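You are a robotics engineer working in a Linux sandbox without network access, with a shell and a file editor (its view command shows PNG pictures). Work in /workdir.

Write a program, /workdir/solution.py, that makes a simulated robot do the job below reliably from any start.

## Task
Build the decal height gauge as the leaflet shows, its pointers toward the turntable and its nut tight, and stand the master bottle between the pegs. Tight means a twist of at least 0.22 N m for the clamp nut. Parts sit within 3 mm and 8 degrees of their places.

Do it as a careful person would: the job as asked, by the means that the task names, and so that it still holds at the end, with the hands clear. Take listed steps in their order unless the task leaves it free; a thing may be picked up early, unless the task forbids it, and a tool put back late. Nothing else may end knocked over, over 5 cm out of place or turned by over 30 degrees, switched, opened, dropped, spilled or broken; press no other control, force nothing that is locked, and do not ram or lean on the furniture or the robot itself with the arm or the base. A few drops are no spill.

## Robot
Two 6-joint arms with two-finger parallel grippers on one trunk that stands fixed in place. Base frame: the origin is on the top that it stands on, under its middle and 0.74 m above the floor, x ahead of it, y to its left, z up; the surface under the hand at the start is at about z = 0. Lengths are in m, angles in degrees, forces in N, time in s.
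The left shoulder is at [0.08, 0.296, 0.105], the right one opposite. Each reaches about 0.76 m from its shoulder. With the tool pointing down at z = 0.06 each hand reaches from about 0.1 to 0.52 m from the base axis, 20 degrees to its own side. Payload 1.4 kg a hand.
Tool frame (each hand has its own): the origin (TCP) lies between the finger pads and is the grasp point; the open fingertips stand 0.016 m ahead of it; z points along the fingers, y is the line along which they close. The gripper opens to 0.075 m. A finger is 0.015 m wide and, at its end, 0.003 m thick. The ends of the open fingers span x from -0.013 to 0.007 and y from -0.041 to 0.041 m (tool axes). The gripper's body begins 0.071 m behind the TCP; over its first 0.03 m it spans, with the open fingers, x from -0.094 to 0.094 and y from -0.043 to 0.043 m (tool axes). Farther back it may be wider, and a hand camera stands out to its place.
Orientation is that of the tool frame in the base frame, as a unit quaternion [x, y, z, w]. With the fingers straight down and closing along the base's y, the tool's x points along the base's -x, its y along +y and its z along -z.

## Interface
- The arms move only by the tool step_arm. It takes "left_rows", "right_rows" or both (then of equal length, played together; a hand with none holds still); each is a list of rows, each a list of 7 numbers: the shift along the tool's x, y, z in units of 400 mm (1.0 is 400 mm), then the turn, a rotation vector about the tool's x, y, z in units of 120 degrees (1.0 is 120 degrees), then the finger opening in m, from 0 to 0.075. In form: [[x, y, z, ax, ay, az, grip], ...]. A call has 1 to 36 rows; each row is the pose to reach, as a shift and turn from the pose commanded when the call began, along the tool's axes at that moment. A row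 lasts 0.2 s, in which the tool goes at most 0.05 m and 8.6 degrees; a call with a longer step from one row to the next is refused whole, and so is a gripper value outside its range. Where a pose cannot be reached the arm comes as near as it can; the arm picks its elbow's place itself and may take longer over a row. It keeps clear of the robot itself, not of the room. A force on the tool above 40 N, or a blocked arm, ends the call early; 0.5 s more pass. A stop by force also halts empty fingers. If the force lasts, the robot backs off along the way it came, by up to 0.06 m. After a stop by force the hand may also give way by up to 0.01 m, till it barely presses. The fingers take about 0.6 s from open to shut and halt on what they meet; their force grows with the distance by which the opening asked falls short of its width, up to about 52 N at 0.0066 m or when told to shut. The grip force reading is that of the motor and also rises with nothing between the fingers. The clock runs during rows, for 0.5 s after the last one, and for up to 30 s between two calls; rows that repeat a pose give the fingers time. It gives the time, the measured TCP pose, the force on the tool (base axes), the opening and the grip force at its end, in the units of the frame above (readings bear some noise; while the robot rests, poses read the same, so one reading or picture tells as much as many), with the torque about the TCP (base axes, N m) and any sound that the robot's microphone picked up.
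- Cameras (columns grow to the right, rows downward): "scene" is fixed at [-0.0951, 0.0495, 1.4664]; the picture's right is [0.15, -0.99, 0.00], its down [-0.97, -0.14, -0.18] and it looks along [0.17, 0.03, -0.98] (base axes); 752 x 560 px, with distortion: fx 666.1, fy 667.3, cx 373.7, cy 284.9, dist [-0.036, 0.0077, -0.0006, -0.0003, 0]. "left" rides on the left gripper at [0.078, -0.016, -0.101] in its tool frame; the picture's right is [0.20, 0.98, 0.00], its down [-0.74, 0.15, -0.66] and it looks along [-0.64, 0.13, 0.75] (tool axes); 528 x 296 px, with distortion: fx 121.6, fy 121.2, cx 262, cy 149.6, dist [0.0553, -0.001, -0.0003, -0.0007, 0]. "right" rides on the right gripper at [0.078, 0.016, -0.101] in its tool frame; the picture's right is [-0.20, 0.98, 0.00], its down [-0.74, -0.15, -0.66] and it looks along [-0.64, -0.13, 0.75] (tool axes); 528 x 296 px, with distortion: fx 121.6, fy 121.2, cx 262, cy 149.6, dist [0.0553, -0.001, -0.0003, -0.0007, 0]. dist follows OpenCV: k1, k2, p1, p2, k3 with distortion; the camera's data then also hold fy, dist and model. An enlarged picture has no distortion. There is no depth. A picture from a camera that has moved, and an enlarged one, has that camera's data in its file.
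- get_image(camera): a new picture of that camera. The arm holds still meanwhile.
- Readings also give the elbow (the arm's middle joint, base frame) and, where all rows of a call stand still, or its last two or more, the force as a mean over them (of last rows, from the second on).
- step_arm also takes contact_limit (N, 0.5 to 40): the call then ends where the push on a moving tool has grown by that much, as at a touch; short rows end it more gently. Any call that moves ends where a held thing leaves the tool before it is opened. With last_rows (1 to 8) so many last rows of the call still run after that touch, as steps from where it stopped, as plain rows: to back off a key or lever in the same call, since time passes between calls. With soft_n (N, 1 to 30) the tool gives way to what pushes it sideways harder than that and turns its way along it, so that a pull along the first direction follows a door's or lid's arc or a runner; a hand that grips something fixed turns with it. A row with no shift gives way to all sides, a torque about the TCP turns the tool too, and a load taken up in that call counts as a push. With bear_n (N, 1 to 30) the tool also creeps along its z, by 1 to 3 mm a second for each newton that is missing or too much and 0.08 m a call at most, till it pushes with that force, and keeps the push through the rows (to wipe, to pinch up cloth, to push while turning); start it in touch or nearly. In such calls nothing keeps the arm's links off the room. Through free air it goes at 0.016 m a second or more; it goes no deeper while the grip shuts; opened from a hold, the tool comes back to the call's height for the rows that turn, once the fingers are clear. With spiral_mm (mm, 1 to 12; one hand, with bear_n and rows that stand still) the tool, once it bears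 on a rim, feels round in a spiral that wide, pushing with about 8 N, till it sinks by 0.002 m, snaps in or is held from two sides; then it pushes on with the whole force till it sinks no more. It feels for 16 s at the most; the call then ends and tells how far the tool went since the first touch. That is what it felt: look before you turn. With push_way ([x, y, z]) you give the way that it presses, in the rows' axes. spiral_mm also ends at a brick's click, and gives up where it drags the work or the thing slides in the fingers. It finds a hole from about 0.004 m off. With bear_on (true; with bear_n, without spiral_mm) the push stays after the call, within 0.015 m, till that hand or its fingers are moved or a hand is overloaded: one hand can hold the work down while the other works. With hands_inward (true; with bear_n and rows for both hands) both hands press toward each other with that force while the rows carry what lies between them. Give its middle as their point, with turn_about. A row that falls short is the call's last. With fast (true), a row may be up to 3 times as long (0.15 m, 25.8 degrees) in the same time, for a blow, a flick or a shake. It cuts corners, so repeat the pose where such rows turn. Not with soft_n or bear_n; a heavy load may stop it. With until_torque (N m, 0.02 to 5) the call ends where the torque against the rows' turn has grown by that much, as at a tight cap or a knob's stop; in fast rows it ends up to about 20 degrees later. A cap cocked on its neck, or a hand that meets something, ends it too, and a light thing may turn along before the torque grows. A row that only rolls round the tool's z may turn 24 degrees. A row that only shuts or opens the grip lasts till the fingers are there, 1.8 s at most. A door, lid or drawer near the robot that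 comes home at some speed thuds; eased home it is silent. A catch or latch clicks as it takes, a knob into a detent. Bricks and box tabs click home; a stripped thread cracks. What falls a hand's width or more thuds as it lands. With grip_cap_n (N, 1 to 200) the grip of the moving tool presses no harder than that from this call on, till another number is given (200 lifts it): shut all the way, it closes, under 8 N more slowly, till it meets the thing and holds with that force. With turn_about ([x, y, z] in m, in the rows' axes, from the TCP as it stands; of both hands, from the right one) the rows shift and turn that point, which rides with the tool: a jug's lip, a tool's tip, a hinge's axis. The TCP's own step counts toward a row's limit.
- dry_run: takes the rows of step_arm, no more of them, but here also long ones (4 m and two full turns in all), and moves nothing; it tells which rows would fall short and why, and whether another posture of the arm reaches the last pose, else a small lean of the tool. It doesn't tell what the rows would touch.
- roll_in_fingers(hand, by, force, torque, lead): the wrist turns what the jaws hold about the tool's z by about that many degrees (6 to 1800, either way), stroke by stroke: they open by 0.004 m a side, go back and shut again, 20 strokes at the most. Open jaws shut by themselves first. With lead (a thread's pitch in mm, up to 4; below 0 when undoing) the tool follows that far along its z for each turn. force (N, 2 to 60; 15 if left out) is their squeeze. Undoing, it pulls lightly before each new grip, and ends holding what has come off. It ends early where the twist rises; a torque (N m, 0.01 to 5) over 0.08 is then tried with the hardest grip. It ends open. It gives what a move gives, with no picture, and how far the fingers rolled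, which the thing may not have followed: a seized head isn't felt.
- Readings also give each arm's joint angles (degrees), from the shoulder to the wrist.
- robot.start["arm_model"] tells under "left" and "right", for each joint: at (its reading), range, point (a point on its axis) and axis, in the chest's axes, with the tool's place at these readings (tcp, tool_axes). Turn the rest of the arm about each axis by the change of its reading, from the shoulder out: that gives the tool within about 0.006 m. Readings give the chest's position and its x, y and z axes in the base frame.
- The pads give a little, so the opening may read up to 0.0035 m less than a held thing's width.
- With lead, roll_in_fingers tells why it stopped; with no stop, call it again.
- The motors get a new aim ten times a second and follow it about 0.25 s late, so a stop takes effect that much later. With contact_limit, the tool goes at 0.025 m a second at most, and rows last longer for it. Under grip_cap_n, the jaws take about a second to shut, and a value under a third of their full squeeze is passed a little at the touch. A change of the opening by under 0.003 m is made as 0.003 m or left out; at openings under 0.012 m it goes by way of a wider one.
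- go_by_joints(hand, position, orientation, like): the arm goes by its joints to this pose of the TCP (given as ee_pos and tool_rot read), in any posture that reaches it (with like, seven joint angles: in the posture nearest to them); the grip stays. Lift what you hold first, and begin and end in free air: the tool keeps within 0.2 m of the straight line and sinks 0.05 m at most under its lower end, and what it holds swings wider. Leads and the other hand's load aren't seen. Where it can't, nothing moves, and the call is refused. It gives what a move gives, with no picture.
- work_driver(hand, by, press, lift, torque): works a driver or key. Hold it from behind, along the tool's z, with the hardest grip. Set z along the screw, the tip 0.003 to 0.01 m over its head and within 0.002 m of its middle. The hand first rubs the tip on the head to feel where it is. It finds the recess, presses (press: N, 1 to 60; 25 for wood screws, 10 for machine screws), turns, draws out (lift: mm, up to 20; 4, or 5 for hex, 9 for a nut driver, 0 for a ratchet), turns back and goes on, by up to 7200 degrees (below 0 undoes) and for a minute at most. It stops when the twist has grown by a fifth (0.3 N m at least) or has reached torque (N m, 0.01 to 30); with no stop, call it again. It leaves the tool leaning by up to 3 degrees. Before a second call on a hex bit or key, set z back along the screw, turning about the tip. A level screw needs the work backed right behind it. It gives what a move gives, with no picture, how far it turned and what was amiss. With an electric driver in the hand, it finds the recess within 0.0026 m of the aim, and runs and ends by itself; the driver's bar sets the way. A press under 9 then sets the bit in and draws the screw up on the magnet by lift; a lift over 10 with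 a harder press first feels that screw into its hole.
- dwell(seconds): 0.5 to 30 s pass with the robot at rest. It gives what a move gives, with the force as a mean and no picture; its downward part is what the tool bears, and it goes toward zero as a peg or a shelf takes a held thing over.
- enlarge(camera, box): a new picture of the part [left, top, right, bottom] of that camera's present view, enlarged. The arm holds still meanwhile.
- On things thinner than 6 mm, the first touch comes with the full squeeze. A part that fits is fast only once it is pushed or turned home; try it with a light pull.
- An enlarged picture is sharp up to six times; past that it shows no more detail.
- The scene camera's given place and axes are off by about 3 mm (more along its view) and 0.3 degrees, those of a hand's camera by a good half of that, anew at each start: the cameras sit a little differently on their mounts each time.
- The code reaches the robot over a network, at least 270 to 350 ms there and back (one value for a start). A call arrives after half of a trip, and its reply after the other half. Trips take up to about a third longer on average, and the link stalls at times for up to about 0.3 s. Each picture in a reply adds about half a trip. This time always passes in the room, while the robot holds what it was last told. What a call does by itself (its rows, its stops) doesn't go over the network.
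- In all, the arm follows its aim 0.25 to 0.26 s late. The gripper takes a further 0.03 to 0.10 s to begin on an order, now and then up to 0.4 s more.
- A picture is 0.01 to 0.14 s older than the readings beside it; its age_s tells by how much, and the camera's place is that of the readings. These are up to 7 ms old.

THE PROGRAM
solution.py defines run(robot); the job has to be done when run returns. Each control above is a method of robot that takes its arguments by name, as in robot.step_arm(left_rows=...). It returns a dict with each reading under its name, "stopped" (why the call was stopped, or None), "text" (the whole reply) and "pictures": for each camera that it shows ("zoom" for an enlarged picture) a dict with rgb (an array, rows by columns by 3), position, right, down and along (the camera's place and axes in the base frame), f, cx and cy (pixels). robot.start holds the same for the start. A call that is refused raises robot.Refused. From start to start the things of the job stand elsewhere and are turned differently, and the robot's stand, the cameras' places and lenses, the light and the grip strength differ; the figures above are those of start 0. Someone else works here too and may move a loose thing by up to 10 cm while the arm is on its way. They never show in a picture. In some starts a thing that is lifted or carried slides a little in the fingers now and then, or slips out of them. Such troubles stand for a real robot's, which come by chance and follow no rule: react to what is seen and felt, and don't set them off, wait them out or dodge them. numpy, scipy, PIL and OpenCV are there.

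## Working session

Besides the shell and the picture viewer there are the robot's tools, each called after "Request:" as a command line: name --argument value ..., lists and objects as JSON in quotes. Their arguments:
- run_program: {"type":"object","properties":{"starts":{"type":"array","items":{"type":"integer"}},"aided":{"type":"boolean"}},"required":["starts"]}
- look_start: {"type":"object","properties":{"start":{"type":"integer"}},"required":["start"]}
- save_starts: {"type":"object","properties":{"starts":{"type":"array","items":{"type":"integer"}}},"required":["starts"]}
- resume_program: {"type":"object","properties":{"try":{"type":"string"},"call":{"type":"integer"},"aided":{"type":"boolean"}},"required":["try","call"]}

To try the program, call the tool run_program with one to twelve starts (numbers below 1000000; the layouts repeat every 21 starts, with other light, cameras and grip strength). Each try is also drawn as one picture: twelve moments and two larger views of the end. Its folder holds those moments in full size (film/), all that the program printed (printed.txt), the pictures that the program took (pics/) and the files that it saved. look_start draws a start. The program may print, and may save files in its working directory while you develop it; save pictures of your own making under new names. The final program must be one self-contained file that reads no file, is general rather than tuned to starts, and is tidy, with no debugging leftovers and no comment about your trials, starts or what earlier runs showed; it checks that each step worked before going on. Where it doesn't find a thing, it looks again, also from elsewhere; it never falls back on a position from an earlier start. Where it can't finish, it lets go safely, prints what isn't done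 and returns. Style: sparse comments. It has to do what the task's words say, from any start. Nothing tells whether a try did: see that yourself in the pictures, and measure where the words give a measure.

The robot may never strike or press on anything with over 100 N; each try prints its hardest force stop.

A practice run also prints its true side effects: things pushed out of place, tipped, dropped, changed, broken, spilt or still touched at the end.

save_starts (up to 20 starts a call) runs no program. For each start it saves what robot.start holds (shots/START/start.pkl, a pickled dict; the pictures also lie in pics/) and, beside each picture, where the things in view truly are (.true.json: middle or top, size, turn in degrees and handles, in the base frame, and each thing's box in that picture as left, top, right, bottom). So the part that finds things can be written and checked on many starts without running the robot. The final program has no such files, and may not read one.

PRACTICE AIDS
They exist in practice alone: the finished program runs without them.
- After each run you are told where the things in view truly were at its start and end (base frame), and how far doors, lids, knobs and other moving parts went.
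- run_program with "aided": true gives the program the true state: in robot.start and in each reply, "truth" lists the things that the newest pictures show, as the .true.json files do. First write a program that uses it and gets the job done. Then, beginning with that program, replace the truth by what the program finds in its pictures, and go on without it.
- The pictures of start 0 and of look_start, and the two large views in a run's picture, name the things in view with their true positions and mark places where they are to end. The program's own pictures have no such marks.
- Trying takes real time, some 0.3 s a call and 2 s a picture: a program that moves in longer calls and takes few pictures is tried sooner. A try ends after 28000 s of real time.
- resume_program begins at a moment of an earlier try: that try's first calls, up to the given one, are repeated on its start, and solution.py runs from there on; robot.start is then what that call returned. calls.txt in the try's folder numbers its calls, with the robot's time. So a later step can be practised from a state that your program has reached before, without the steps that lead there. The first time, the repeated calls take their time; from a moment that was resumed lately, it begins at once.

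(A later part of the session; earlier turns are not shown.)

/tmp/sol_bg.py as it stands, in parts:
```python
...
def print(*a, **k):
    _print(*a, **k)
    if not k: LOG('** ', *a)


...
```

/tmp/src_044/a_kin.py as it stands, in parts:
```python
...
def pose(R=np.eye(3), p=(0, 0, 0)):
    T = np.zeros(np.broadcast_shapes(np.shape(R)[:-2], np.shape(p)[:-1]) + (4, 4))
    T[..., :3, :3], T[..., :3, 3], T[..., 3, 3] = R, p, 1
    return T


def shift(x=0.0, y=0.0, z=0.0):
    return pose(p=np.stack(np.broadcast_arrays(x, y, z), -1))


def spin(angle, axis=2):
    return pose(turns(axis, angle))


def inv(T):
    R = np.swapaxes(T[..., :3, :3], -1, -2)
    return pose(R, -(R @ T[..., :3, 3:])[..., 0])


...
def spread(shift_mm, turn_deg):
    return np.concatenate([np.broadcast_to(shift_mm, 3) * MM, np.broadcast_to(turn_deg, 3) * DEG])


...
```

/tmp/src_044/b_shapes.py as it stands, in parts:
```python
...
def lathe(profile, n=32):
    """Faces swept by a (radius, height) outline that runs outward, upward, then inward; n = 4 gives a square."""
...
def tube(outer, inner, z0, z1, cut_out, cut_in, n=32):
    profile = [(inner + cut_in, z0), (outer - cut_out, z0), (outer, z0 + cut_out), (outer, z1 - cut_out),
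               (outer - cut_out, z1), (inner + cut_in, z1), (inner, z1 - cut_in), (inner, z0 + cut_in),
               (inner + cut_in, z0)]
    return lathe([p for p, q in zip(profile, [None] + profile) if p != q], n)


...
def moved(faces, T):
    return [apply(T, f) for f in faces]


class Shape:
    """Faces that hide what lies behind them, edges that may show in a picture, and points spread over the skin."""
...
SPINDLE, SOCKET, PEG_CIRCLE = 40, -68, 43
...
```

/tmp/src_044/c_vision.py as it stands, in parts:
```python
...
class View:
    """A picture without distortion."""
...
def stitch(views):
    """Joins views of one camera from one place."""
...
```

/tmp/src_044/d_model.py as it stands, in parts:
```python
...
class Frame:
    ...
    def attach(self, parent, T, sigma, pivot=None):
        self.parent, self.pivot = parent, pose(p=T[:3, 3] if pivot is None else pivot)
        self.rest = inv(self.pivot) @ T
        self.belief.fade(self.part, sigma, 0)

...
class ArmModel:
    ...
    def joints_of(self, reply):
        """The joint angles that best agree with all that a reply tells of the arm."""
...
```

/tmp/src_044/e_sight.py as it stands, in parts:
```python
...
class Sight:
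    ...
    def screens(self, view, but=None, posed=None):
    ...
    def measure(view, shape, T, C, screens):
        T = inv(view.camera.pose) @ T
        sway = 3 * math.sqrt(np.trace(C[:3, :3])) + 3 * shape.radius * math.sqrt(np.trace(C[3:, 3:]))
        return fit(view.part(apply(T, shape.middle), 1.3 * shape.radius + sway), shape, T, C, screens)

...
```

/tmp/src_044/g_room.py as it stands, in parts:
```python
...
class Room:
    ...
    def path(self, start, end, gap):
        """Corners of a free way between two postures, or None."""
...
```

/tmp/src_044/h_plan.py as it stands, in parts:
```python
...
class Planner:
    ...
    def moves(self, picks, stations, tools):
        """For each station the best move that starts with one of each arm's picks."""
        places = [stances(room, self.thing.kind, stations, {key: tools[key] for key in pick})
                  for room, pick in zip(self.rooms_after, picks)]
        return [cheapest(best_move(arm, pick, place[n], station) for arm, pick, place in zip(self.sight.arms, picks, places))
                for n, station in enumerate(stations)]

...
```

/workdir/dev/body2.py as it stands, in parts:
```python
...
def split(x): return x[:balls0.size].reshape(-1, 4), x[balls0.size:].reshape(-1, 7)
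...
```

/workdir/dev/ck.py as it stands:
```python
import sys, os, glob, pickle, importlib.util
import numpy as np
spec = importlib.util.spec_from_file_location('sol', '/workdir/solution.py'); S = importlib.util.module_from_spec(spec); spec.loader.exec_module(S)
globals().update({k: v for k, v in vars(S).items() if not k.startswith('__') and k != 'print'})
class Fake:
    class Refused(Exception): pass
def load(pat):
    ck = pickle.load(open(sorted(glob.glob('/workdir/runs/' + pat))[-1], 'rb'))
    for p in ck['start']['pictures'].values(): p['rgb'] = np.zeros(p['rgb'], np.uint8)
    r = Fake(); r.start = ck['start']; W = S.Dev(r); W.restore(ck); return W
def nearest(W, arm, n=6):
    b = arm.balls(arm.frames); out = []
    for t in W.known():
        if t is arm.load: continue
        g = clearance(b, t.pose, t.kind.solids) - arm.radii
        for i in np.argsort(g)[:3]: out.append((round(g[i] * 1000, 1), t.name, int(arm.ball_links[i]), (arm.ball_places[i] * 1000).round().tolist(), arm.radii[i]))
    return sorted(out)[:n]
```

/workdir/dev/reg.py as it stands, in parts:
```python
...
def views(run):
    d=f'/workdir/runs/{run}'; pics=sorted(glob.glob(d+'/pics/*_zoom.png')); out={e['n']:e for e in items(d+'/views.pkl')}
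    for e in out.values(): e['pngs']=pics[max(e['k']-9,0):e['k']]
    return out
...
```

```bash
cd /workdir/dev; cat > flip.py <<'E'
from ck import *
import json, cv2, types
POSTS=Shape(moved(lathe([(0, 12), (6, 12), (6, 32.4), (4.4, 34), (0, 34)], 24), shift(SPINDLE)), moved(tube(18, 8.3, 12, 32, 0, 1.2, 4), shift(SOCKET)))
def pic(path):
    d = json.load(open(path[:-4] + '.json')); d['rgb'] = cv2.imread(path)[..., ::-1].copy(); return d
def items(p):
    with open(p,'rb') as f:
        while True:
            try: yield pickle.load(f)
            except Exception: return
def one(d):
    W=load(os.path.basename(d)+'/ck_*bush*'); pics=sorted(glob.glob(d+'/pics/*_zoom.png'), key=lambda p:int(os.path.basename(p).split('_')[0])); out=[]; mv=list(items(d+'/moves.pkl')); last=0
    n0=int(os.path.basename(glob.glob(d+'/ck_*bush*')[0]).split('_')[1])
    for e in items(d+'/views.pkl'):
        if e['n']>n0: break
        k=e['k']; pano=k-last==9; last=k
        if 'plate' not in e['poses'] or not pano: continue
        for a in W.arms:
            m=[m for m in mv if m['hand']==a.hand and m['n']<=e['n']]; a.q=m[-1]['q'] if m else a.joints_of(W.robot.start)
        cam={'scene':W.scene,'left':W.arms[0].camera,'right':W.arms[1].camera}[e['cam']]; par=cam.parent
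        cam.attach(par, (inv(par.pose) if par else np.eye(4))@e['eye'], np.zeros(6))
        ps=[pic(p) for p in pics[k-9:k]]
        v=stitch([View(cam,p['rgb'],p['f'],(p['cx'],p['cy'])) for p in ps])
        W.plate.attach(None,e['poses']['plate'],np.zeros(6))
        C=np.diag(np.square(spread(1.5,0.5)))
        f=[W.measure(v,POSTS,W.plate.pose@spin(t),C,W.screens(v,W.plate)) for t in (0,math.pi)]
        if all(f): out.append(f"{e['cam'][0]}{f[0].score:.2f}-{f[1].score:.2f}/{min(f[0].share,f[1].share):.1f}")
    return d[14:]+' '+' '.join(out)
from multiprocessing import Pool
ds=[d for d in sorted(glob.glob('/workdir/runs/04[25]_*')) if glob.glob(d+'/ck_*bush*')]
with Pool(2) as p:
    for l in p.imap(one,ds): print(l,flush=True)
E
OMP_NUM_THREADS=1 PYTHONPATH=.:$PYTHONPATH python flip.py
```

```text
042_start2020 s0.82-0.03/0.1 l0.73-0.08/1.0 r0.70-0.04/1.0 l0.75-0.05/1.0 r0.70-0.07/0.9 s0.83-0.05/0.1 l0.60-0.08/0.9 r0.65-0.03/1.0 s0.81-0.05/0.1
042_start2021 s0.75-0.03/1.0 l0.59-0.02/1.0 r0.72-0.06/1.0 l0.60-0.06/1.0 r0.81-0.06/1.0
042_start2022 l0.75-0.07/1.0 r0.52-0.02/1.0 l0.60-0.05/0.6 r0.52-0.12/1.0 s0.69-0.04/1.0
042_start2023 s0.80-0.08/0.8 l0.77-0.03/1.0 r0.61-0.09/1.0 l0.77-0.08/1.0 r0.70-0.04/1.0
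042_start2025 s0.81-0.08/0.7 l0.66-0.02/0.8 r0.73-0.16/1.0 l0.63-0.04/0.8 r0.71-0.07/1.0 s0.81-0.22/0.3 l0.53-0.02/0.1
042_start2026 s0.82-0.24/0.2 l0.71-0.07/1.0 r0.61-0.05/1.0 l0.69-0.07/0.7 r0.61-0.05/0.9 s0.79-0.05/1.0
042_start2027 l0.66-0.02/1.0 r0.79-0.25/0.2 l0.79-0.04/1.0 r0.65-0.04/1.0 s0.62-0.47/0.2 l0.67-0.06/1.0 r0.34-0.03/0.1
042_start2028 s0.71-0.03/1.0 l0.68-0.06/1.0 r0.44-0.05/0.9 l0.67-0.04/1.0 r0.61-0.02/1.0
042_start2029 s0.73-0.13/0.9 l0.65-0.05/0.9 r0.64-0.18/1.0 l0.82-0.11/1.0 r0.72-0.05/0.9
042_start2030 s0.70-0.03/1.0 l0.62-0.13/0.6 r0.55-0.14/1.0 l0.74-0.06/0.6 r0.59-0.10/0.7 s0.77-0.07/0.2
045_start2032 s0.71-0.06/0.8 l0.70-0.05/0.7 r0.79-0.24/0.2 l0.79-0.02/1.0 r0.64-0.03/1.0
045_start2033 s0.71-0.05/1.0 l0.60-0.12/0.9 r0.69-0.14/1.0 l0.85-0.06/1.0 r0.68-0.06/1.0
045_start2034 s0.62-0.03/1.0 l0.60-0.03/1.0 r0.69-0.04/1.0 l0.59-0.02/1.0 r0.62-0.17/1.0 s0.63-0.02/1.0 s0.65-0.03/0.9 l0.58-0.04/0.0 s0.72-0.14/0.1 l0.74-0.02/0.2 r0.68-0.05/1.0 s0.61-0.02/1.0 l0.58-0.08/0.1
045_start2035 s0.66-0.09/1.0 l0.61-0.06/1.0 r0.56-0.05/1.0 l0.64-0.04/1.0 r0.70-0.03/1.0 s0.69-0.08/1.0
045_start2036 s0.69-0.10/0.2 l0.67-0.07/1.0 r0.54-0.05/1.0 l0.82-0.03/1.0 r0.56-0.07/1.0 l0.63-0.05/0.3 r0.60-0.08/0.8 s0.66-0.05/1.0 s0.65-0.13/0.5 l0.70-0.04/1.0 r0.71-0.07/1.0 s0.73-0.07/0.4 l0.70-0.01/0.1
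045_start2037 s0.82-0.06/1.0 l0.60-0.02/1.0 r0.61-0.16/1.0 l0.71-0.04/1.0 r0.70-0.12/1.0 s0.80-0.06/1.0 l0.64-0.01/0.0 s0.58-0.06/0.4 l0.73-0.03/0.0 r0.76-0.01/0.1
045_start2038 s0.72-0.05/1.0 l0.68-0.07/0.2 r0.64-0.13/1.0 l0.68-0.05/0.5 r0.68-0.09/1.0 s0.73-0.05/1.0 s0.68-0.04/0.6 l0.78-0.03/1.0 r0.60-0.10/1.0
045_start2039 l0.06-0.72/1.0 r0.14-0.76/1.0 l0.08-0.72/1.0 r0.06-0.63/1.0
045_start2041 s0.85-0.26/0.2 l0.72-0.06/1.0 r0.73-0.11/1.0 l0.63-0.05/1.0 r0.69-0.06/0.9 s0.80-0.05/1.0
045_start2042 s0.78-0.04/1.0 l0.62-0.02/1.0 r0.77-0.04/1.0 l0.63-0.06/1.0 r0.86-0.06/1.0
045_start2043 l0.69-0.08/1.0 r0.65-0.02/1.0 l0.59-0.05/0.6 r0.64-0.08/1.0 s0.68-0.02/1.0
```

```bash
cd /workdir; ls; wc -l src/*; cat build.py; ls runs | tail -5
```

```text
build.py
dev
pics
runs
shots
solution.py
src
start0
   146 src/a_kin.py
   179 src/b_shapes.py
   342 src/c_vision.py
   208 src/d_model.py
   266 src/e_sight.py
   178 src/f_arm.py
   159 src/g_room.py
   210 src/h_plan.py
   214 src/i_job.py
   410 src/j_build.py
   135 src/k_nut.py
  2447 total
import glob,sys
parts=[]
for f in sorted(glob.glob('/workdir/src/[a-z]_*.py'))+sys.argv[1:]:
    s=open(f).read()
    if '# ---\n' in s: s=s.split('# ---\n',1)[1]
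    parts.append(s.strip('\n'))
open('/workdir/solution.py','w').write('\n\n\n'.join(parts)+'\n')
045_start2038
045_start2039
045_start2041
045_start2042
045_start2043
```

```bash
cd /workdir; cat src/j_build.py
```

```text
from i_job import *
# ---
STUD_TOP, SQUARE_TOP = 0.206, 0.179  # Above the column's foot.
THREAD = 0.007  # Where the nut meets the thread, above its home.
HOVER = 0.004
SLIPS = np.array([shift(*PAD + [x * MM, 0, z * MM]) @ spin(pitch * DEG, 1) @ shift(*-PAD)
                  for x in (0, -7, 7) for z in (0, -7, 7) for pitch in range(-30, 31, 10)])


class Builder(Explorer):
    """Takes the parts to their seats."""

    def __init__(self, robot):
        super().__init__(robot)
        plate, cross, column, spindle = self.plate, self.things['cross'], self.things['column'], shift(SPINDLE * MM)
        self.seats = {'bush': Station(spindle @ shift(z=0.012), plate, 0.022),
                      'bearing': Station(spindle @ shift(z=0.012), plate, 0.022),
                      'cross': Station(spindle @ shift(z=0.023) @ spin(45 * DEG), plate, 0.011),
                      'column': Station(shift(SOCKET * MM, 0, 0.013), plate, 0.019),
                      'bottle': Station(shift(z=0.014), cross, 0.016)}
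        for name, turn in zip(PEGS, QUARTERS):
            self.seats[name] = Station(turn @ shift(PEG_CIRCLE * MM, 0, 0.003), cross, 0.011)
        z = 0.024
        for name in STACK + ['washer']:
            self.seats[name] = Station(shift(z=z), column, STUD_TOP - z, True)
            z += KINDS[name].height
        self.home, self.tight = Station(shift(z=z), column), False
        self.seats['nut'] = Station(shift(z=z + THREAD), column, STUD_TOP - z - THREAD, True)

    @staticmethod
    def tool_for(arm, T):
        """The pose of the tool that brings what it holds to T."""
        return T @ inv(arm.load.pose) @ arm.pose

    def jostle(self, station):
        """The cross turns and rocks at a touch, and the column has play in its socket."""
        cross, seat = self.things['cross'], self.seats['cross'].local
        if station.parent is cross:
            self.turn_cross(shift(*(cross.local - seat)[:2, 3]) @ seat @ spin(yaw_of(inv(seat) @ cross.local)))
        if station.threaded:
            station.parent.loosen(spread(0, (0.3, 0.3, 0.7)))

    def track(self, view, thing, nudged=False):
        """A part that is not seen as believed may have slipped in the fingers or, the cross, turned on its spindle."""
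        seen, found = super().track(view, thing, nudged), view.cache.get(thing.name)
        held = nudged and any(thing is arm.load for arm in self.arms) and view.f * thing.kind.shape.radius > 4.5
        if seen or not found or found.share < 0.5 or not (held or thing.name == 'cross' and thing.placed):
            return seen
        tries = SLIPS @ thing.local if held else self.seats['cross'].local @ spin(np.arange(-45, 45, 5) * DEG)
        screens = self.screens(view, thing)
        scores = [self.judge(view, thing, thing.parent.pose @ local, screens, True).score for local in tries]
        if max(scores) < max(found.score + 0.12, SEEN):
            return seen
        if held:
            thing.attach(thing.parent, tries[np.argmax(scores)], spread((3, 0.2, 3), (0.4, 4, 0.4)), PAD)
        else:
            self.turn_cross(max(tries[np.argmax(scores)] @ QUARTERS, key=lambda local: self.pegs_show(view, local)))
        return super().track(view, thing, nudged)

    def turn_cross(self, local):
        self.things['cross'].attach(self.plate, local, spread((0.25, 0.25, 0.15), (0.2, 0.2, 3)))

    def pegs_show(self, view, local):
        """How well the pegs that are fitted bear out a turn of the cross."""
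        self.turn_cross(local)
        return sum(self.judge(view, peg, peg.pose, self.screens(view, peg), True).score
                   for peg in map(self.things.get, PEGS) if peg.placed)

    def still_there(self, arm, thing, spot):
        """Looks from a hand that has come over a part whether its plan for that spot still holds."""
        was = thing.pose
        wide, close = (self.look(arm, [thing], spot, radius)[0] for radius in (0.1, 0.02 + min(thing.kind.shape.radius, 0.04)))
        seen = wide if close is None else close
        if not seen:
            thing.refuted.append(thing.middle)
            thing.misses = 1
        return not self.catch_up() and seen and norm(apply(thing.pose @ inv(was), spot) - spot) < 0.012

    @staticmethod
    def take_hold(arm, thing, stance):
        """Closed jaws centre a part and square it up; they leave how far in it sits and its pitch as they were."""
        felt = inv(arm.fingers.pose) @ thing.pose @ stance.tool
        off, pitch = (apply(felt, PAD) - PAD) * [1, 0, 1], rotvec(felt[:3, :3])[1]
        doubt = 1 + 6 * norm(rotvec(stance.slant[:3, :3]))
        thing.attach(arm.fingers, shift(*PAD + off) @ spin(pitch, 1) @ shift(*-PAD) @ inv(stance.tool),
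                     spread((0.8 * doubt, 0.2, 0.8 * doubt), (0.4, doubt, 0.4)), PAD)
        thing.play, arm.load, arm.payload = spread((4, 0.3, 4), (1, 6, 1)), thing, thing.kind.weight

    def pick(self, thing, move):
        """Takes a part up; False if it turns out to be elsewhere."""
        arm, stance = move.arm, move.pick

        def grasp(height=0.0):
            return shift(z=height) @ thing.pose @ stance.tool @ stance.slant @ inv(arm.fingers.local)

        self.travel(arm, arm.solve(grasp(stance.rise)), stance.opening)
        if not self.still_there(arm, thing, apply(grasp(), PAD)):
            return False
        ahead, arm.exit, arm.span = grasp()[:3, 2] * [1, 1, 0], grasp(stance.rise), move.grip.width
        back = shift(*ahead / (norm(ahead) + 1e-9) * max(move.grip.ahead, -0.004))
        if max(norm((T - back @ arm.exit)[:2, 3]) for T in (arm.pose, arm.aimed_pose)) > 2.5 * MM:
            arm.glide(back @ arm.exit)
        if not arm.glide(back @ grasp(HOVER)) or norm((arm.pose - arm.aimed_pose)[:3, 3]) > 0.012:
            raise Trouble(f'the hand met something over the {thing.name}')
        focus = [thing] if thing.kind.height < 0.1 else []
        if False in self.look(arm, focus, apply(grasp(), PAD), 0.012 + min(thing.kind.shape.radius, 0.04)):
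            thing.misses = 1
            raise Trouble(f'the {thing.name} is no longer under the hand')
        for attempt, allowed in enumerate((1.4, 1.8, 2.5, 4.5)):
            done = arm.glide(grasp(), 0.012, free=attempt > 0, fine=attempt > 1)
            miss = inv(grasp() @ shift(*PAD)) @ arm.pose @ shift(*PAD)
            if done and norm(miss[:3, 3]) < allowed * MM and norm(rotvec(miss[:3, :3])) < 2 * DEG:
                break
        else:
            raise Trouble(f'the hand met something beside the {thing.name}')
        before = arm.pose
        arm.set_grip(0.0)
        wedged = np.trace(stance.slant) < 3.99 and 0.5 * MM < arm.gap - arm.span < 5 * MM
        if wedged:
            arm.span, stance = (arm.span + arm.gap) / 2, stance._replace(tool=stance.tool @ stance.slant)
        if not arm.holds:
            arm.set_grip(stance.opening)
            thing.loosen(thing.play)
            raise Trouble(f'the fingers did not close on the {thing.name}')
        self.take_hold(arm, thing, stance)
        if not arm.glide(shift(z=stance.rise) @ before, 0.04) or not arm.holds:
            raise Trouble(f'the {thing.name} did not come up')
        arm.exit = None
        if wedged:
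            thing.loosen(spread(1, 4))
            raise Trouble(f'the {thing.name} is held askew')
        return True

    def draw_near(self, thing, pull):
        """Shifts a part that no hand can grip where it is."""
        arm = pull.arm

        def tool(height, way=0.0):
            return shift(*thing.pose[:3, 3] + way + height * EZ) @ pull.tool @ inv(arm.fingers.local)

        self.travel(arm, arm.solve(tool(0.025)), 0.0)
        if not self.still_there(arm, thing, thing.middle):
            return
        arm.exit = tool(0.025)
        for attempt in range(2):
            arm.glide(tool(0.009))
            self.look(arm, [thing], thing.middle, 0.04)
        arm.glide(tool(-MM), 0.012, free=False)
        arm.glide(tool(-MM, pull.way), 0.025, free=False)
        gone = (arm.pose - tool(0.0))[:3, 3] * [1, 1, 0]
        arm.exit = tool(0.025, gone)
        self.settle(thing, shift(*gone) @ thing.pose, 30)
        self.leave(arm)
        self.look_for(thing, thing.middle)

    def line_up(self, arm, station, turn, hover):
        """Brings the held part right over the mouth of its station."""
        thing, height = arm.load, station.depth + hover
        focus = [thing] + [station.parent] * (station.parent not in (None, self.plate))
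        for attempt in range(6):
            foot = station.at(height)[:3, 3]
            size = min(thing.kind.shape.radius, 0.045) + 0.014 + 0.15 * (thing.kind.height > 0.1)
            middle = foot + [0, 0, 0.3 * thing.kind.height * (thing.kind.height > 0.1)]
            seen = self.look(arm, focus, middle, 0.11 if attempt == 0 else size)[0]
            if attempt and seen is False and station.parent:
                raise Trouble(f'the {thing.name} has shifted in the fingers')
            if thing.kind.height > 0.1 and station.parent:
                self.look(arm, focus, foot, 0.04 + thing.kind.shape.high[0])
            miss = inv(station.at(height) @ turn) @ thing.pose
            off, askew = norm(miss[:3, 3] * [1, 1, 0.3]), norm(rotvec(miss[:3, :3]))
            if attempt and off < (1.3 + 2 * (station.parent is None)) * MM and askew < 1.5 * DEG:
                return
            goal = self.tool_for(arm, station.at(height) @ turn)
            if askew > 10 * DEG or norm((goal - arm.pose)[:2, 3]) > 0.035:
                arm.glide(shift(z=0.02) @ arm.aimed_pose)
                self.travel(arm, arm.solve(shift(z=0.02) @ goal))
            if not arm.glide(goal) or not arm.holds:
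                raise Trouble(f'the {thing.name} could not be lined up')

    def sink(self, arm, station, turn, height):
        """Lowers the held part to a height over its seat, working it about if it catches; tells whether it got there."""
        thing = arm.load
        for radius in (0, 2 * MM, 3.5 * MM):
            if radius:
                lightly = station.at(max(height, station.height_of(thing.pose) - 3 * MM)) @ turn
                circle = [twist([radius * math.cos(a), radius * math.sin(a), 0, 0, 0, 20 * radius * math.sin(2 * a)])
                          for a in np.arange(24) * math.pi / 10]
                arm.slide(arm.solve(self.tool_for(arm, lightly @ np.array(circle))), calm=0)
            done = arm.glide(self.tool_for(arm, station.at(height) @ turn), 0.03, free=False)
            self.jostle(station)
            if not arm.holds:
                raise Trouble(f'the {thing.name} left the fingers')
            if not done or station.height_of(thing.pose) < max(height + 2.5 * MM, (4 if station.parent else 10) * MM):
                return done
        return not station.threaded and station.height_of(thing.pose) < 0.45 * station.depth

    def insert(self, move, turn):
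        arm, station = move.arm, move.station
        end = move.place.short or -MM
        mouths = [station.depth, station.depth - STUD_TOP + SQUARE_TOP][:1 + station.threaded]
        for hover in HOVER * np.array([1, 2, 3]):
            self.line_up(arm, station, turn, hover)
            if all(self.sink(arm, station, turn, height) for height in [h - 0.006 for h in mouths if h - 0.008 > end] + [end]):
                return
            arm.glide(shift(z=station.depth + hover + HOVER - station.height_of(arm.load.pose)) @ arm.pose, 0.03, free=False)
        raise Trouble(f'the {arm.load.name} does not go home')

    def cross_error(self, arm):
        cross = self.things['cross']
        seen = self.look(arm, [cross], cross.middle, 0.065)[0]
        return wrap(yaw_of(inv(self.seats['cross'].at(0)) @ cross.pose), math.pi / 2) if seen else 0.0

    def square_cross(self, arm):
        """Turns the cross back to its bearing by the peg that a hand still holds in it."""
        cross = self.things['cross']
        for attempt in range(5):
            error, seat = np.clip(self.cross_error(arm), -15 * DEG, 15 * DEG), self.seats['cross'].at(0)
            if abs(error) < (2.2 if attempt < 2 else 4) * DEG:
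                return
            arm.glide(seat @ spin(-error) @ inv(seat) @ arm.aimed_pose, 0.01, free=False)
            self.turn_cross(cross.local @ spin(-error))

    def release(self, move, turn):
        arm, station, thing = move.arm, move.station, move.arm.load
        T = thing.pose
        arm.set_grip(move.place.opening)
        arm.load, arm.payload = None, 0.0
        if station.parent:
            self.put_on(thing, station, station.local)
        else:
            self.settle(thing, shift(*(T - station.local @ turn)[:2, 3]) @ station.local @ turn, 2)

    @staticmethod
    def put_on(thing, station, local):
        turnable = bool(thing.kind.folds)
        thing.attach(station.parent, local, spread((0.5, 0.5, 2), (0.7, 0.7, 1.2 * turnable)))
        thing.known, thing.misses, thing.play = True, 0, spread((1, 1, 6), (3, 3, 5 * turnable))

    def leave(self, arm):
        """Takes a hand straight back to where it left the free air."""
        if arm.exit is not None:
            way_out, arm.exit = arm.exit, None
            arm.glide(way_out, free=False) if arm.load else arm.follow([arm.line(way_out, 12)], pace=0.4)

    def accept(self, thing):
        """Takes a part as fitted if it sits level and all the way down."""
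        station, turnable = self.seats[thing.name], bool(thing.kind.folds)
        height = station.height_of(thing.pose)
        if height < 3 * MM and norm((inv(station.at(0)) @ thing.pose)[:2, 2]) < 6 * DEG:
            thing.attach(station.parent, shift(z=-height * (thing.name != 'nut')) @ thing.local,
                         spread((0.3, 0.3, 0.15), (0.2, 0.2, 0.8 * turnable)))
            thing.placed, thing.play = True, spread(0.3, (0.5, 0.5, 4 * turnable))

    def find_on_seat(self, view, thing, least):
        """Searches the whole way onto its seat for a part, as it may have stuck there."""
        station, screens = self.seats[thing.name], self.screens(view, thing)
        best = max((self.judge(view, thing, station.at(z), screens, True) for z in np.arange(0, station.depth + 0.004, 0.004)),
                   key=lambda sighting: sighting.score)
        if best.score > least:
            self.put_on(thing, station, inv(station.parent.pose) @ best.pose @ twist(best.fit.motion))
            self.accept(thing)
        return best.score > least

    def find(self, view, thing, *where):
        due = thing.trace is not None and thing.name == next((name for name in ORDER if not self.things[name].placed), None)
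        return 1.0 if due and self.find_on_seat(view, thing, 0.55) else super().find(view, thing, *where)

    def check_seat(self, arm, thing, seen=()):
        """Looks whether a part that was let go at its seat sits there; else, how far it got."""
        station = self.seats[thing.name]
        self.jostle(station)
        if any([*seen, *self.look(arm, [thing], station.at(0.01)[:3, 3], min(thing.kind.shape.radius, 0.05) + 0.02)]):
            self.accept(thing)
        else:
            view = self.glance(arm.camera, station.at(station.depth / 2)[:3, 3], 0.03 + station.depth / 2 + thing.kind.height)
            thing.known = False
            self.track_all(view)
            if not self.find_on_seat(view, thing, 0.4):
                self.settle(thing, station.at(0), 30)
                thing.misses = 1
        if not thing.placed:
            raise Trouble(f'the {thing.name} is not on its seat')

    def place(self, move):
        arm, station, thing = move.arm, move.station, move.arm.load
        turn = move.place.tool @ inv(move.pick.tool)
        aside = self.plate.pose[:3, 0] * 0.02 * (station is self.seats['bottle'])
        self.travel(arm, arm.solve(self.tool_for(arm, shift(*aside) @ station.at(move.place.rise) @ turn)))
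        try:
            self.insert(move, turn)
            if thing.name in PEGS and station.parent:
                self.square_cross(arm)
        finally:
            arm.exit = shift(z=move.place.rise - station.height_of(thing.pose)) @ arm.pose
        self.release(move, turn)
        seen = self.look(arm, [thing], station.at(0.01)[:3, 3], min(thing.kind.shape.radius, 0.05) + 0.02)
        self.leave(arm)
        if station.parent:
            self.check_seat(arm, thing, seen)
        if thing.placed and thing.name == PEGS[-1] and abs(self.cross_error(arm)) > 4.5 * DEG:
            thing.placed = False
            raise Trouble('the cross has turned')

    def put_down(self, arm):
        """Puts what a hand holds on a free place of the bench."""
        thing, room, moves = arm.load, Room(self, arm), []
        key, held = (grip(arm.span / MM, 0), 0), Stance(0.0, inv(thing.local))
        for rest in thing.kind.rests:
            stations = free_stations(self, room, thing, rest)
            for station, places in zip(stations, stances(room, thing.kind, stations, {key: held.tool}, uneven=0.6)):
                move = best_move(arm, {key: held}, places, station)
                moves.append(move._replace(cost=move.cost + 5 * (not stands(rest))))
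        if cheapest(moves).cost == math.inf:
            raise Trouble(f'no place to put the {thing.name} down')
        self.place(cheapest(moves))

    def regain(self, arm):
        """After a mishap: gets the hand free and finds out what became of the part that it held."""
        thing = arm.load
        if thing is None or arm.holds:
            return self.leave(arm)
        station, T = self.seats[thing.name], thing.pose
        arm.load, arm.payload = None, 0.0
        arm.set_grip(arm.span + 2 * SPARE)
        self.settle(thing, T, 30)
        thing.misses = 1
        self.leave(arm)
        if (station.parent.placed or station.parent is self.plate) and norm((T - station.at(0))[:2, 3]) < 0.008:
            self.put_on(thing, station, station.local)
            self.check_seat(arm, thing)

    def find_again(self, thing):
        """Makes sure that a part, and all that stands tall and loose, is where it is believed to be."""
        self.catch_up()
        for other in self.known():
            if other is thing or other.name in ('bottle', 'column') and not other.placed:
                self.track_all(self.glance(self.scene, other.middle, 0.2))
        self.catch_up()
        self.survey([other for other in self.missing() if other is thing or other.kind.height > 0.03])
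        self.survey([thing])
        if not thing.known:
            raise Defeat(f'the {thing.name} is nowhere to be seen')

    def source_of(self, thing):
        T, seat = thing.pose, self.seats[thing.name]
        if thing.parent:
            return Station(T, None, max(seat.depth - seat.height_of(T), 0.0), seat.threaded)
        depths = [fixture.kind.height - T[2, 3] for fixture in map(self.things.get, ('rack', 'holder'))
                  if fixture.known and clearance(T[:3, 3] + MM * EZ, fixture.pose, fixture.kind.solids) < 0]
        return Station(T, None, max(depths, default=0.0))

    def next_step(self, thing):
        """The part to handle next for the sake of this one, and how: itself, or one that is in its way."""
        source, seat = self.source_of(thing), self.seats[thing.name]
        step = Planner(self, thing, source).plan(seat)
        if thing.kind.two_sided and not stands(thing.pose):
            flipped = Station(thing.pose @ shift(z=thing.kind.height) @ spin(math.pi, 0))
            other = Planner(self, thing, flipped).plan(seat)
            if other.cost < step.cost:
                self.settle(thing, flipped.local, 3)
                source, step = flipped, other
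        near = [other for other in self.known() if other.name in ORDER and other.parent is None and other is not thing
                and min(norm((other.middle - T[:3, 3])[:2]) for T in (thing.pose, seat.at(0))) < 0.08 + 1.2 * other.kind.height]
        near.sort(key=lambda other: -other.kind.height)
        for count, other in enumerate(near if step.cost > 12 else (), 1):
            if Planner(self, thing, source, near[:count]).plan(seat).cost < step.cost - 5:
                aside = Planner(self, other, self.source_of(other)).move_aside()
                if aside.cost < 10:
                    return other, aside
        if step.cost == math.inf:
            for other in (thing, *near):
                other.witness = self.scene.pose[:3, 3] if other.parent is None else None
            raise Trouble(f'no hand can take the {thing.name} to its seat')
        return thing, step

    def advance(self, thing):
        self.find_again(thing)
        if thing.placed:
            return
        part, step = self.next_step(thing)
        arm, pulls = step.arm, isinstance(step, Pull)
        postures = [step.angles] if pulls else np.linspace(step.pick.angles, step.place.angles, 4)
        self.park(arm.other, postures)
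        arm.shunned.append(postures[0])
        if pulls:
            return self.draw_near(part, step)
        if self.pick(part, step):
            arm.shunned[-1] = postures[-1]
            self.place(step)
        arm.shunned.pop()

    def fit_part(self, thing):
        mishap = False
        for arm in self.arms:
            arm.shunned = []
        for attempt in range(16):
            try:
                for arm in self.arms if mishap else ():
                    self.regain(arm)
                    if arm.load:
                        self.put_down(arm)
                mishap = False
                if not thing.placed:
                    self.advance(thing)
            except Trouble as trouble:
                print(trouble)
                mishap = True
            if thing.placed:
                return
        raise Defeat(f'the {thing.name} could not be fitted')
```

```bash
cd /workdir; cat src/i_job.py
```

```text
from h_plan import *
# ---
LARGEST_FIRST = ['plate', 'leaflet', 'bottle', 'rack', 'holder', *STACK[1::2], *STACK[::2], 'bush', 'cross', 'nut',
                 'bearing', 'washer', 'column', *PEGS]


class Explorer(Sight):
    """Moves the arms about to see things."""

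    def __init__(self, robot):
        super().__init__(robot, Arm)
        self.arms[0].other, self.arms[1].other = self.arms[::-1]

    def missing(self):
        return [self.things[name] for name in LARGEST_FIRST if not self.things[name].known]

    def doubtful(self):
        return [thing for thing in self.known() if thing.witness is not None]

    def room(self, arm):
        """An arm's room; whatever has not been found for sure may stand anywhere."""
        unsure = self.missing() + self.doubtful()
        return Room(self, arm, max((thing.kind.height for thing in unsure if thing.name != 'holder'), default=0))

    def travel(self, arm, angles, grip=None):
        gap = arm.gap if grip is None else max(arm.gap, grip)
        corners = self.room(arm).path(arm.angles, angles, gap) if arm.leeway(angles) > -DEG else None
        if corners is None:
            raise Trouble(f'no free way for the {arm.hand} arm')
        legs = [np.linspace(a, b, 25) for a, b in zip(corners, corners[1:])]
        if not arm.follow(legs, grip):
            way = np.vstack(legs)
            off = norm(way - arm.angles)
            if off.min() < 25 * DEG and (arm.holds or not arm.load):
                arm.follow([np.vstack([arm.angles, way[off.argmin()::-1]])])
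            raise Trouble(f'the {arm.hand} arm was stopped on its way')
        if not arm.sure:
            arm.take_aim()

    def raise_hand(self, arm, height):
        """Takes a hand straight up, leaning it only as far as its wrist needs to."""
        T, side, lean, path = links(arm.aim)[5], turns(2, arm.aim[0])[:, 1], 0.0, [arm.aim]
        for z in np.linspace(T[2, 3], max(T[2, 3], height - arm.origin[2, 3]), 11)[1:]:
            while lean < 1.5:
                q = solve_joints(pose(rot(-lean * side) @ T[:3, :3], (*T[:2, 3], z)))
                if q[3] < max(84 * DEG, arm.aim[3] + 1e-3):
                    path.append(q)
                    break
                lean += 0.5 * DEG
        arm.play(paced(np.array(path), 0.7))
        arm.take_aim()

    def bench_cells(self):
        cells = apply(self.plate.pose, ground(BENCH.mean(0), (BENCH[1] - BENCH[0]) / 2 - 0.015, 0.03, 0.015).reshape(-1, 3))
        reach = np.array([norm(cells - arm.origin[:3, 3]) for arm in self.arms]).min(0)
        cells = cells[(reach < 0.75) & (reach > 0.11) & (norm(cells) > 0.06)]
        for thing in self.known():
            if thing.name in ('leaflet', 'bottle'):
                cells = cells[clearance(cells, thing.pose, thing.kind.solids) > 0.005]
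        return cells

    def in_sight(self, view, points):
        X = apply(inv(view.camera.pose), points)
        seen = view.shows(X) & (norm(X) < 1.7 * MM * view.f * (1 if view.camera is self.scene else 0.9))
        screens = self.screens(view)
        screens.radii = screens.radii + 0.012
        seen[seen] = ~screens.hide(X[seen])
        return seen

    def viewpoint(self, room, points, hand_worth, busy=None):
        """Free postures that leave most of the points open to the scene camera, or show them to the hand's."""
        arm, eye = room.arm, self.scene.pose[:3, 3]
        tries = self.dice.uniform(*np.array([(-110, -28, -45, 15, -35, -100), (110, 30, 30, 82, 35, 100)]) * DEG, (1000, 6))
        if not hand_worth:
            tries[:, 4:] = 0
        tries = tries[room.gaps(tries, OPEN, None, True) > 0.028]
        if busy is not None and len(tries):
            apart = np.minimum(room.apart(arm.root.pose @ links(tries), busy), 0.08)
            tries = tries[apart > apart.max() - 0.008]
        tries = tries[:120]
        frames = arm.root.pose @ links(tries)
        X, big = points - eye, arm.radii > 0.018
        fixed = Screens([(thing.kind.shape, shift(*-eye) @ thing.pose) for thing in self.known() if thing.kind.height > 0.1],
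                        room.balls[:, :3] - eye, room.balls[:, 3])
        clear, worth = ~fixed.hide(X), []
        for F, balls, angles in zip(frames, arm.balls(frames), tries):
            gain = 1.0 * (clear & ~Screens.crossed(X, balls[big] - eye, arm.radii[big] + 0.02).any(1))
            Y = apply(inv(F[5] @ arm.camera.local), points)
            behind_hand = (np.abs(Y[:, 0]) < 0.7 * Y[:, 2]) & (Y[:, 1] > 0)
            shown = (np.abs(Y[:, :2]) < Y[:, 2:] * [1.4, 0.85]).all(1) & (norm(Y) < 0.5) & ~behind_hand
            crowding = max(0.0, 0.3 - F[5, 1, 3] * arm.side) + max(0.0, 0.25 - norm(F[5, :3, 3] - self.plate.middle))
            worth.append(np.maximum(gain, hand_worth * shown).mean() - 0.02 * abs(angles[0]) - crowding * (not hand_worth))
        return tries[np.argsort(worth)[::-1][:4]]

    def go_to_any(self, arm, postures):
        for angles in postures:
            try:
                self.travel(arm, angles)
                return True
            except Trouble:
                continue
        return False

    def inspect(self, camera, lying):
        view = self.panorama(camera)
        self.track_all(view)
        if camera.bench is None:
            self.learn_bench(view)
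        for thing in map(self.things.get, LARGEST_FIRST if camera.bench is not None else ()):
            like_paper = thing.kind.colour in ('white', 'steel', 'mirror') and not self.things['leaflet'].known
            if not thing.known and not like_paper and (self.plate.known or thing is self.plate):
                if 0 < self.find(view, thing, lying) < (0.65 if stands(thing.pose) else 0.75) and thing.name in ORDER:
                    thing.witness = camera.pose[:3, 3]
        return view

    def get_ready(self):
        """Finds the plate, and with it the bench, while the hands come up to where nothing stands."""
        self.inspect(self.scene, 0)
        for arm in self.arms:
            if not self.plate.known:
                self.inspect(arm.camera, 0)
            self.raise_hand(arm, 0.31)
        self.inspect(self.scene, 0)
        for swing, roll in itertools.product((0, 35, -35), (100, 0, -100)):
            for arm in self.arms:
                if not self.plate.known:
                    posture = np.array([swing * arm.side, -22, -10, 80, 0, roll * arm.side]) * DEG
                    arm.follow([np.linspace(arm.angles, posture, 20)], contact_limit=12)
                    self.inspect(arm.camera, 0)
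            if not self.plate.known:
                self.inspect(self.scene, 0)
        if not self.plate.known:
            raise Defeat('the base plate is nowhere to be seen')

    def calibrate(self):
        """Shows the known things to each hand's camera, as the arms stand some degrees off their readings."""
        for turn in range(2):
            for arm in self.arms:
                points = [thing.middle for thing in self.known()] + list(apply(self.plate.pose, self.plate.kind.shape.skin[::16]))
                self.go_to_any(arm, self.viewpoint(self.room(arm), np.array(points), 10.0))
                self.inspect(arm.camera, 0)
                self.park(arm)

    def survey(self, wanted):
        """Looks from ever new places until the wanted things are found and all doubtful ones were seen from two."""
        cells = self.bench_cells()
        unseen = np.ones(len(cells), bool)
        for turn in range(8):
            found = all(thing.known for thing in wanted)
            if found and (turn > 3 or not self.doubtful()):
                break
            if unseen.mean() < 0.02:
                unseen[:] = True
            for thing in self.missing() if turn == 4 else ():
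                thing.refuted = []
            points = np.array([thing.middle for thing in self.doubtful()]) if found else cells[unseen]
            for thing in wanted if turn in (2, 3) else ():
                if not thing.known and thing.trace is not None:
                    points = cells[np.argsort(norm(cells - thing.trace))[:len(cells) * (turn - 1) // 12]]
            for arm in self.arms:
                self.go_to_any(arm, self.viewpoint(self.room(arm), points, 2.0 if found or turn > 1 else 0.5))
            for camera in (self.scene, *(arm.camera for arm in self.arms)):
                if self.missing() or self.doubtful():
                    view = self.inspect(camera, 0.62 if turn < 1 else 0.52)
                    unseen &= ~self.in_sight(view, cells) | (turn > 1 and camera is self.scene)
        for thing in self.doubtful():
            thing.witness = None

    def park(self, arm, postures=()):
        """Takes an arm out of the scene camera's way and out of that of the other arm in these postures."""
        room, other = self.room(arm), arm.other
        busy = np.vstack([np.column_stack(other.hull(other.root.pose @ links(angles)))
                          for angles in (other.angles, *postures) if np.isfinite(angles).all()])
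        clear = min(room.gaps(arm.angles[None], OPEN, None, True)[0], room.apart(arm.frames[None], busy)[0] - 0.02) > 0.02
        if arm.parked and clear:
            return
        points = [thing.middle + [0, 0, 0.03] for thing in self.known() if thing.name in ORDER and not thing.placed]
        points += list(apply(self.plate.pose, [(x, 0, z) for x in (-0.07, 0.04) for z in (0.04, 0.1, 0.16, 0.22)]))
        arm.parked = self.go_to_any(arm, self.viewpoint(room, np.array(points), 0, busy))
        if len(postures) and not (arm.parked or clear):
            raise Trouble(f'the {arm.hand} arm cannot get out of the way')

    def glance(self, camera, point, radius):
        """A picture of all within the radius of a point."""
        X = apply(inv(camera.pose), point)
        zoom = camera.size[1] / camera.focal[1] / 2 * max(X[2], 0) ** 2 / norm(X) / radius
        return self.photo(camera, camera.box(point, np.clip(zoom, 1.25, 6)))

    def look(self, arm, focus, point, radius):
        view = self.glance(arm.camera, point, radius)
        if not arm.load:
            self.track_fingers(view, arm)
        return self.track_all(view, focus)

    def look_for(self, thing, near):
        """Searches about a place for a thing that is not where it was."""
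        thing.known, thing.trace = False, np.array([*near[:2], 0.02])
        hands = [arm.camera for arm in self.arms]
        for camera, reach in [*zip(hands, (0.03, 0.03)), *zip((self.scene, *hands), (0.14, 0.14, 0.14))]:
            X = apply(inv(camera.pose), thing.trace)
            if camera is self.scene or norm(X) < min(0.17 + 2 * reach, 1.6 * X[2]):
                view = self.glance(camera, thing.trace, reach - 0.01 + thing.kind.shape.radius)
                self.track_all(view)
                if camera.bench is None:
                    self.learn_bench(view)
                if camera.bench is not None and self.find(view, thing, 0.6, near[:2], reach):
                    return

    def catch_up(self):
        """Finds the things again that the last pictures have missed; tells whether any had moved."""
        missed = [(thing, thing.middle) for thing in self.known() if thing.misses]
        for thing, place in missed:
            self.look_for(thing, place)
        return any(not thing.known or norm(thing.middle - place) > 0.008 for thing, place in missed)
```

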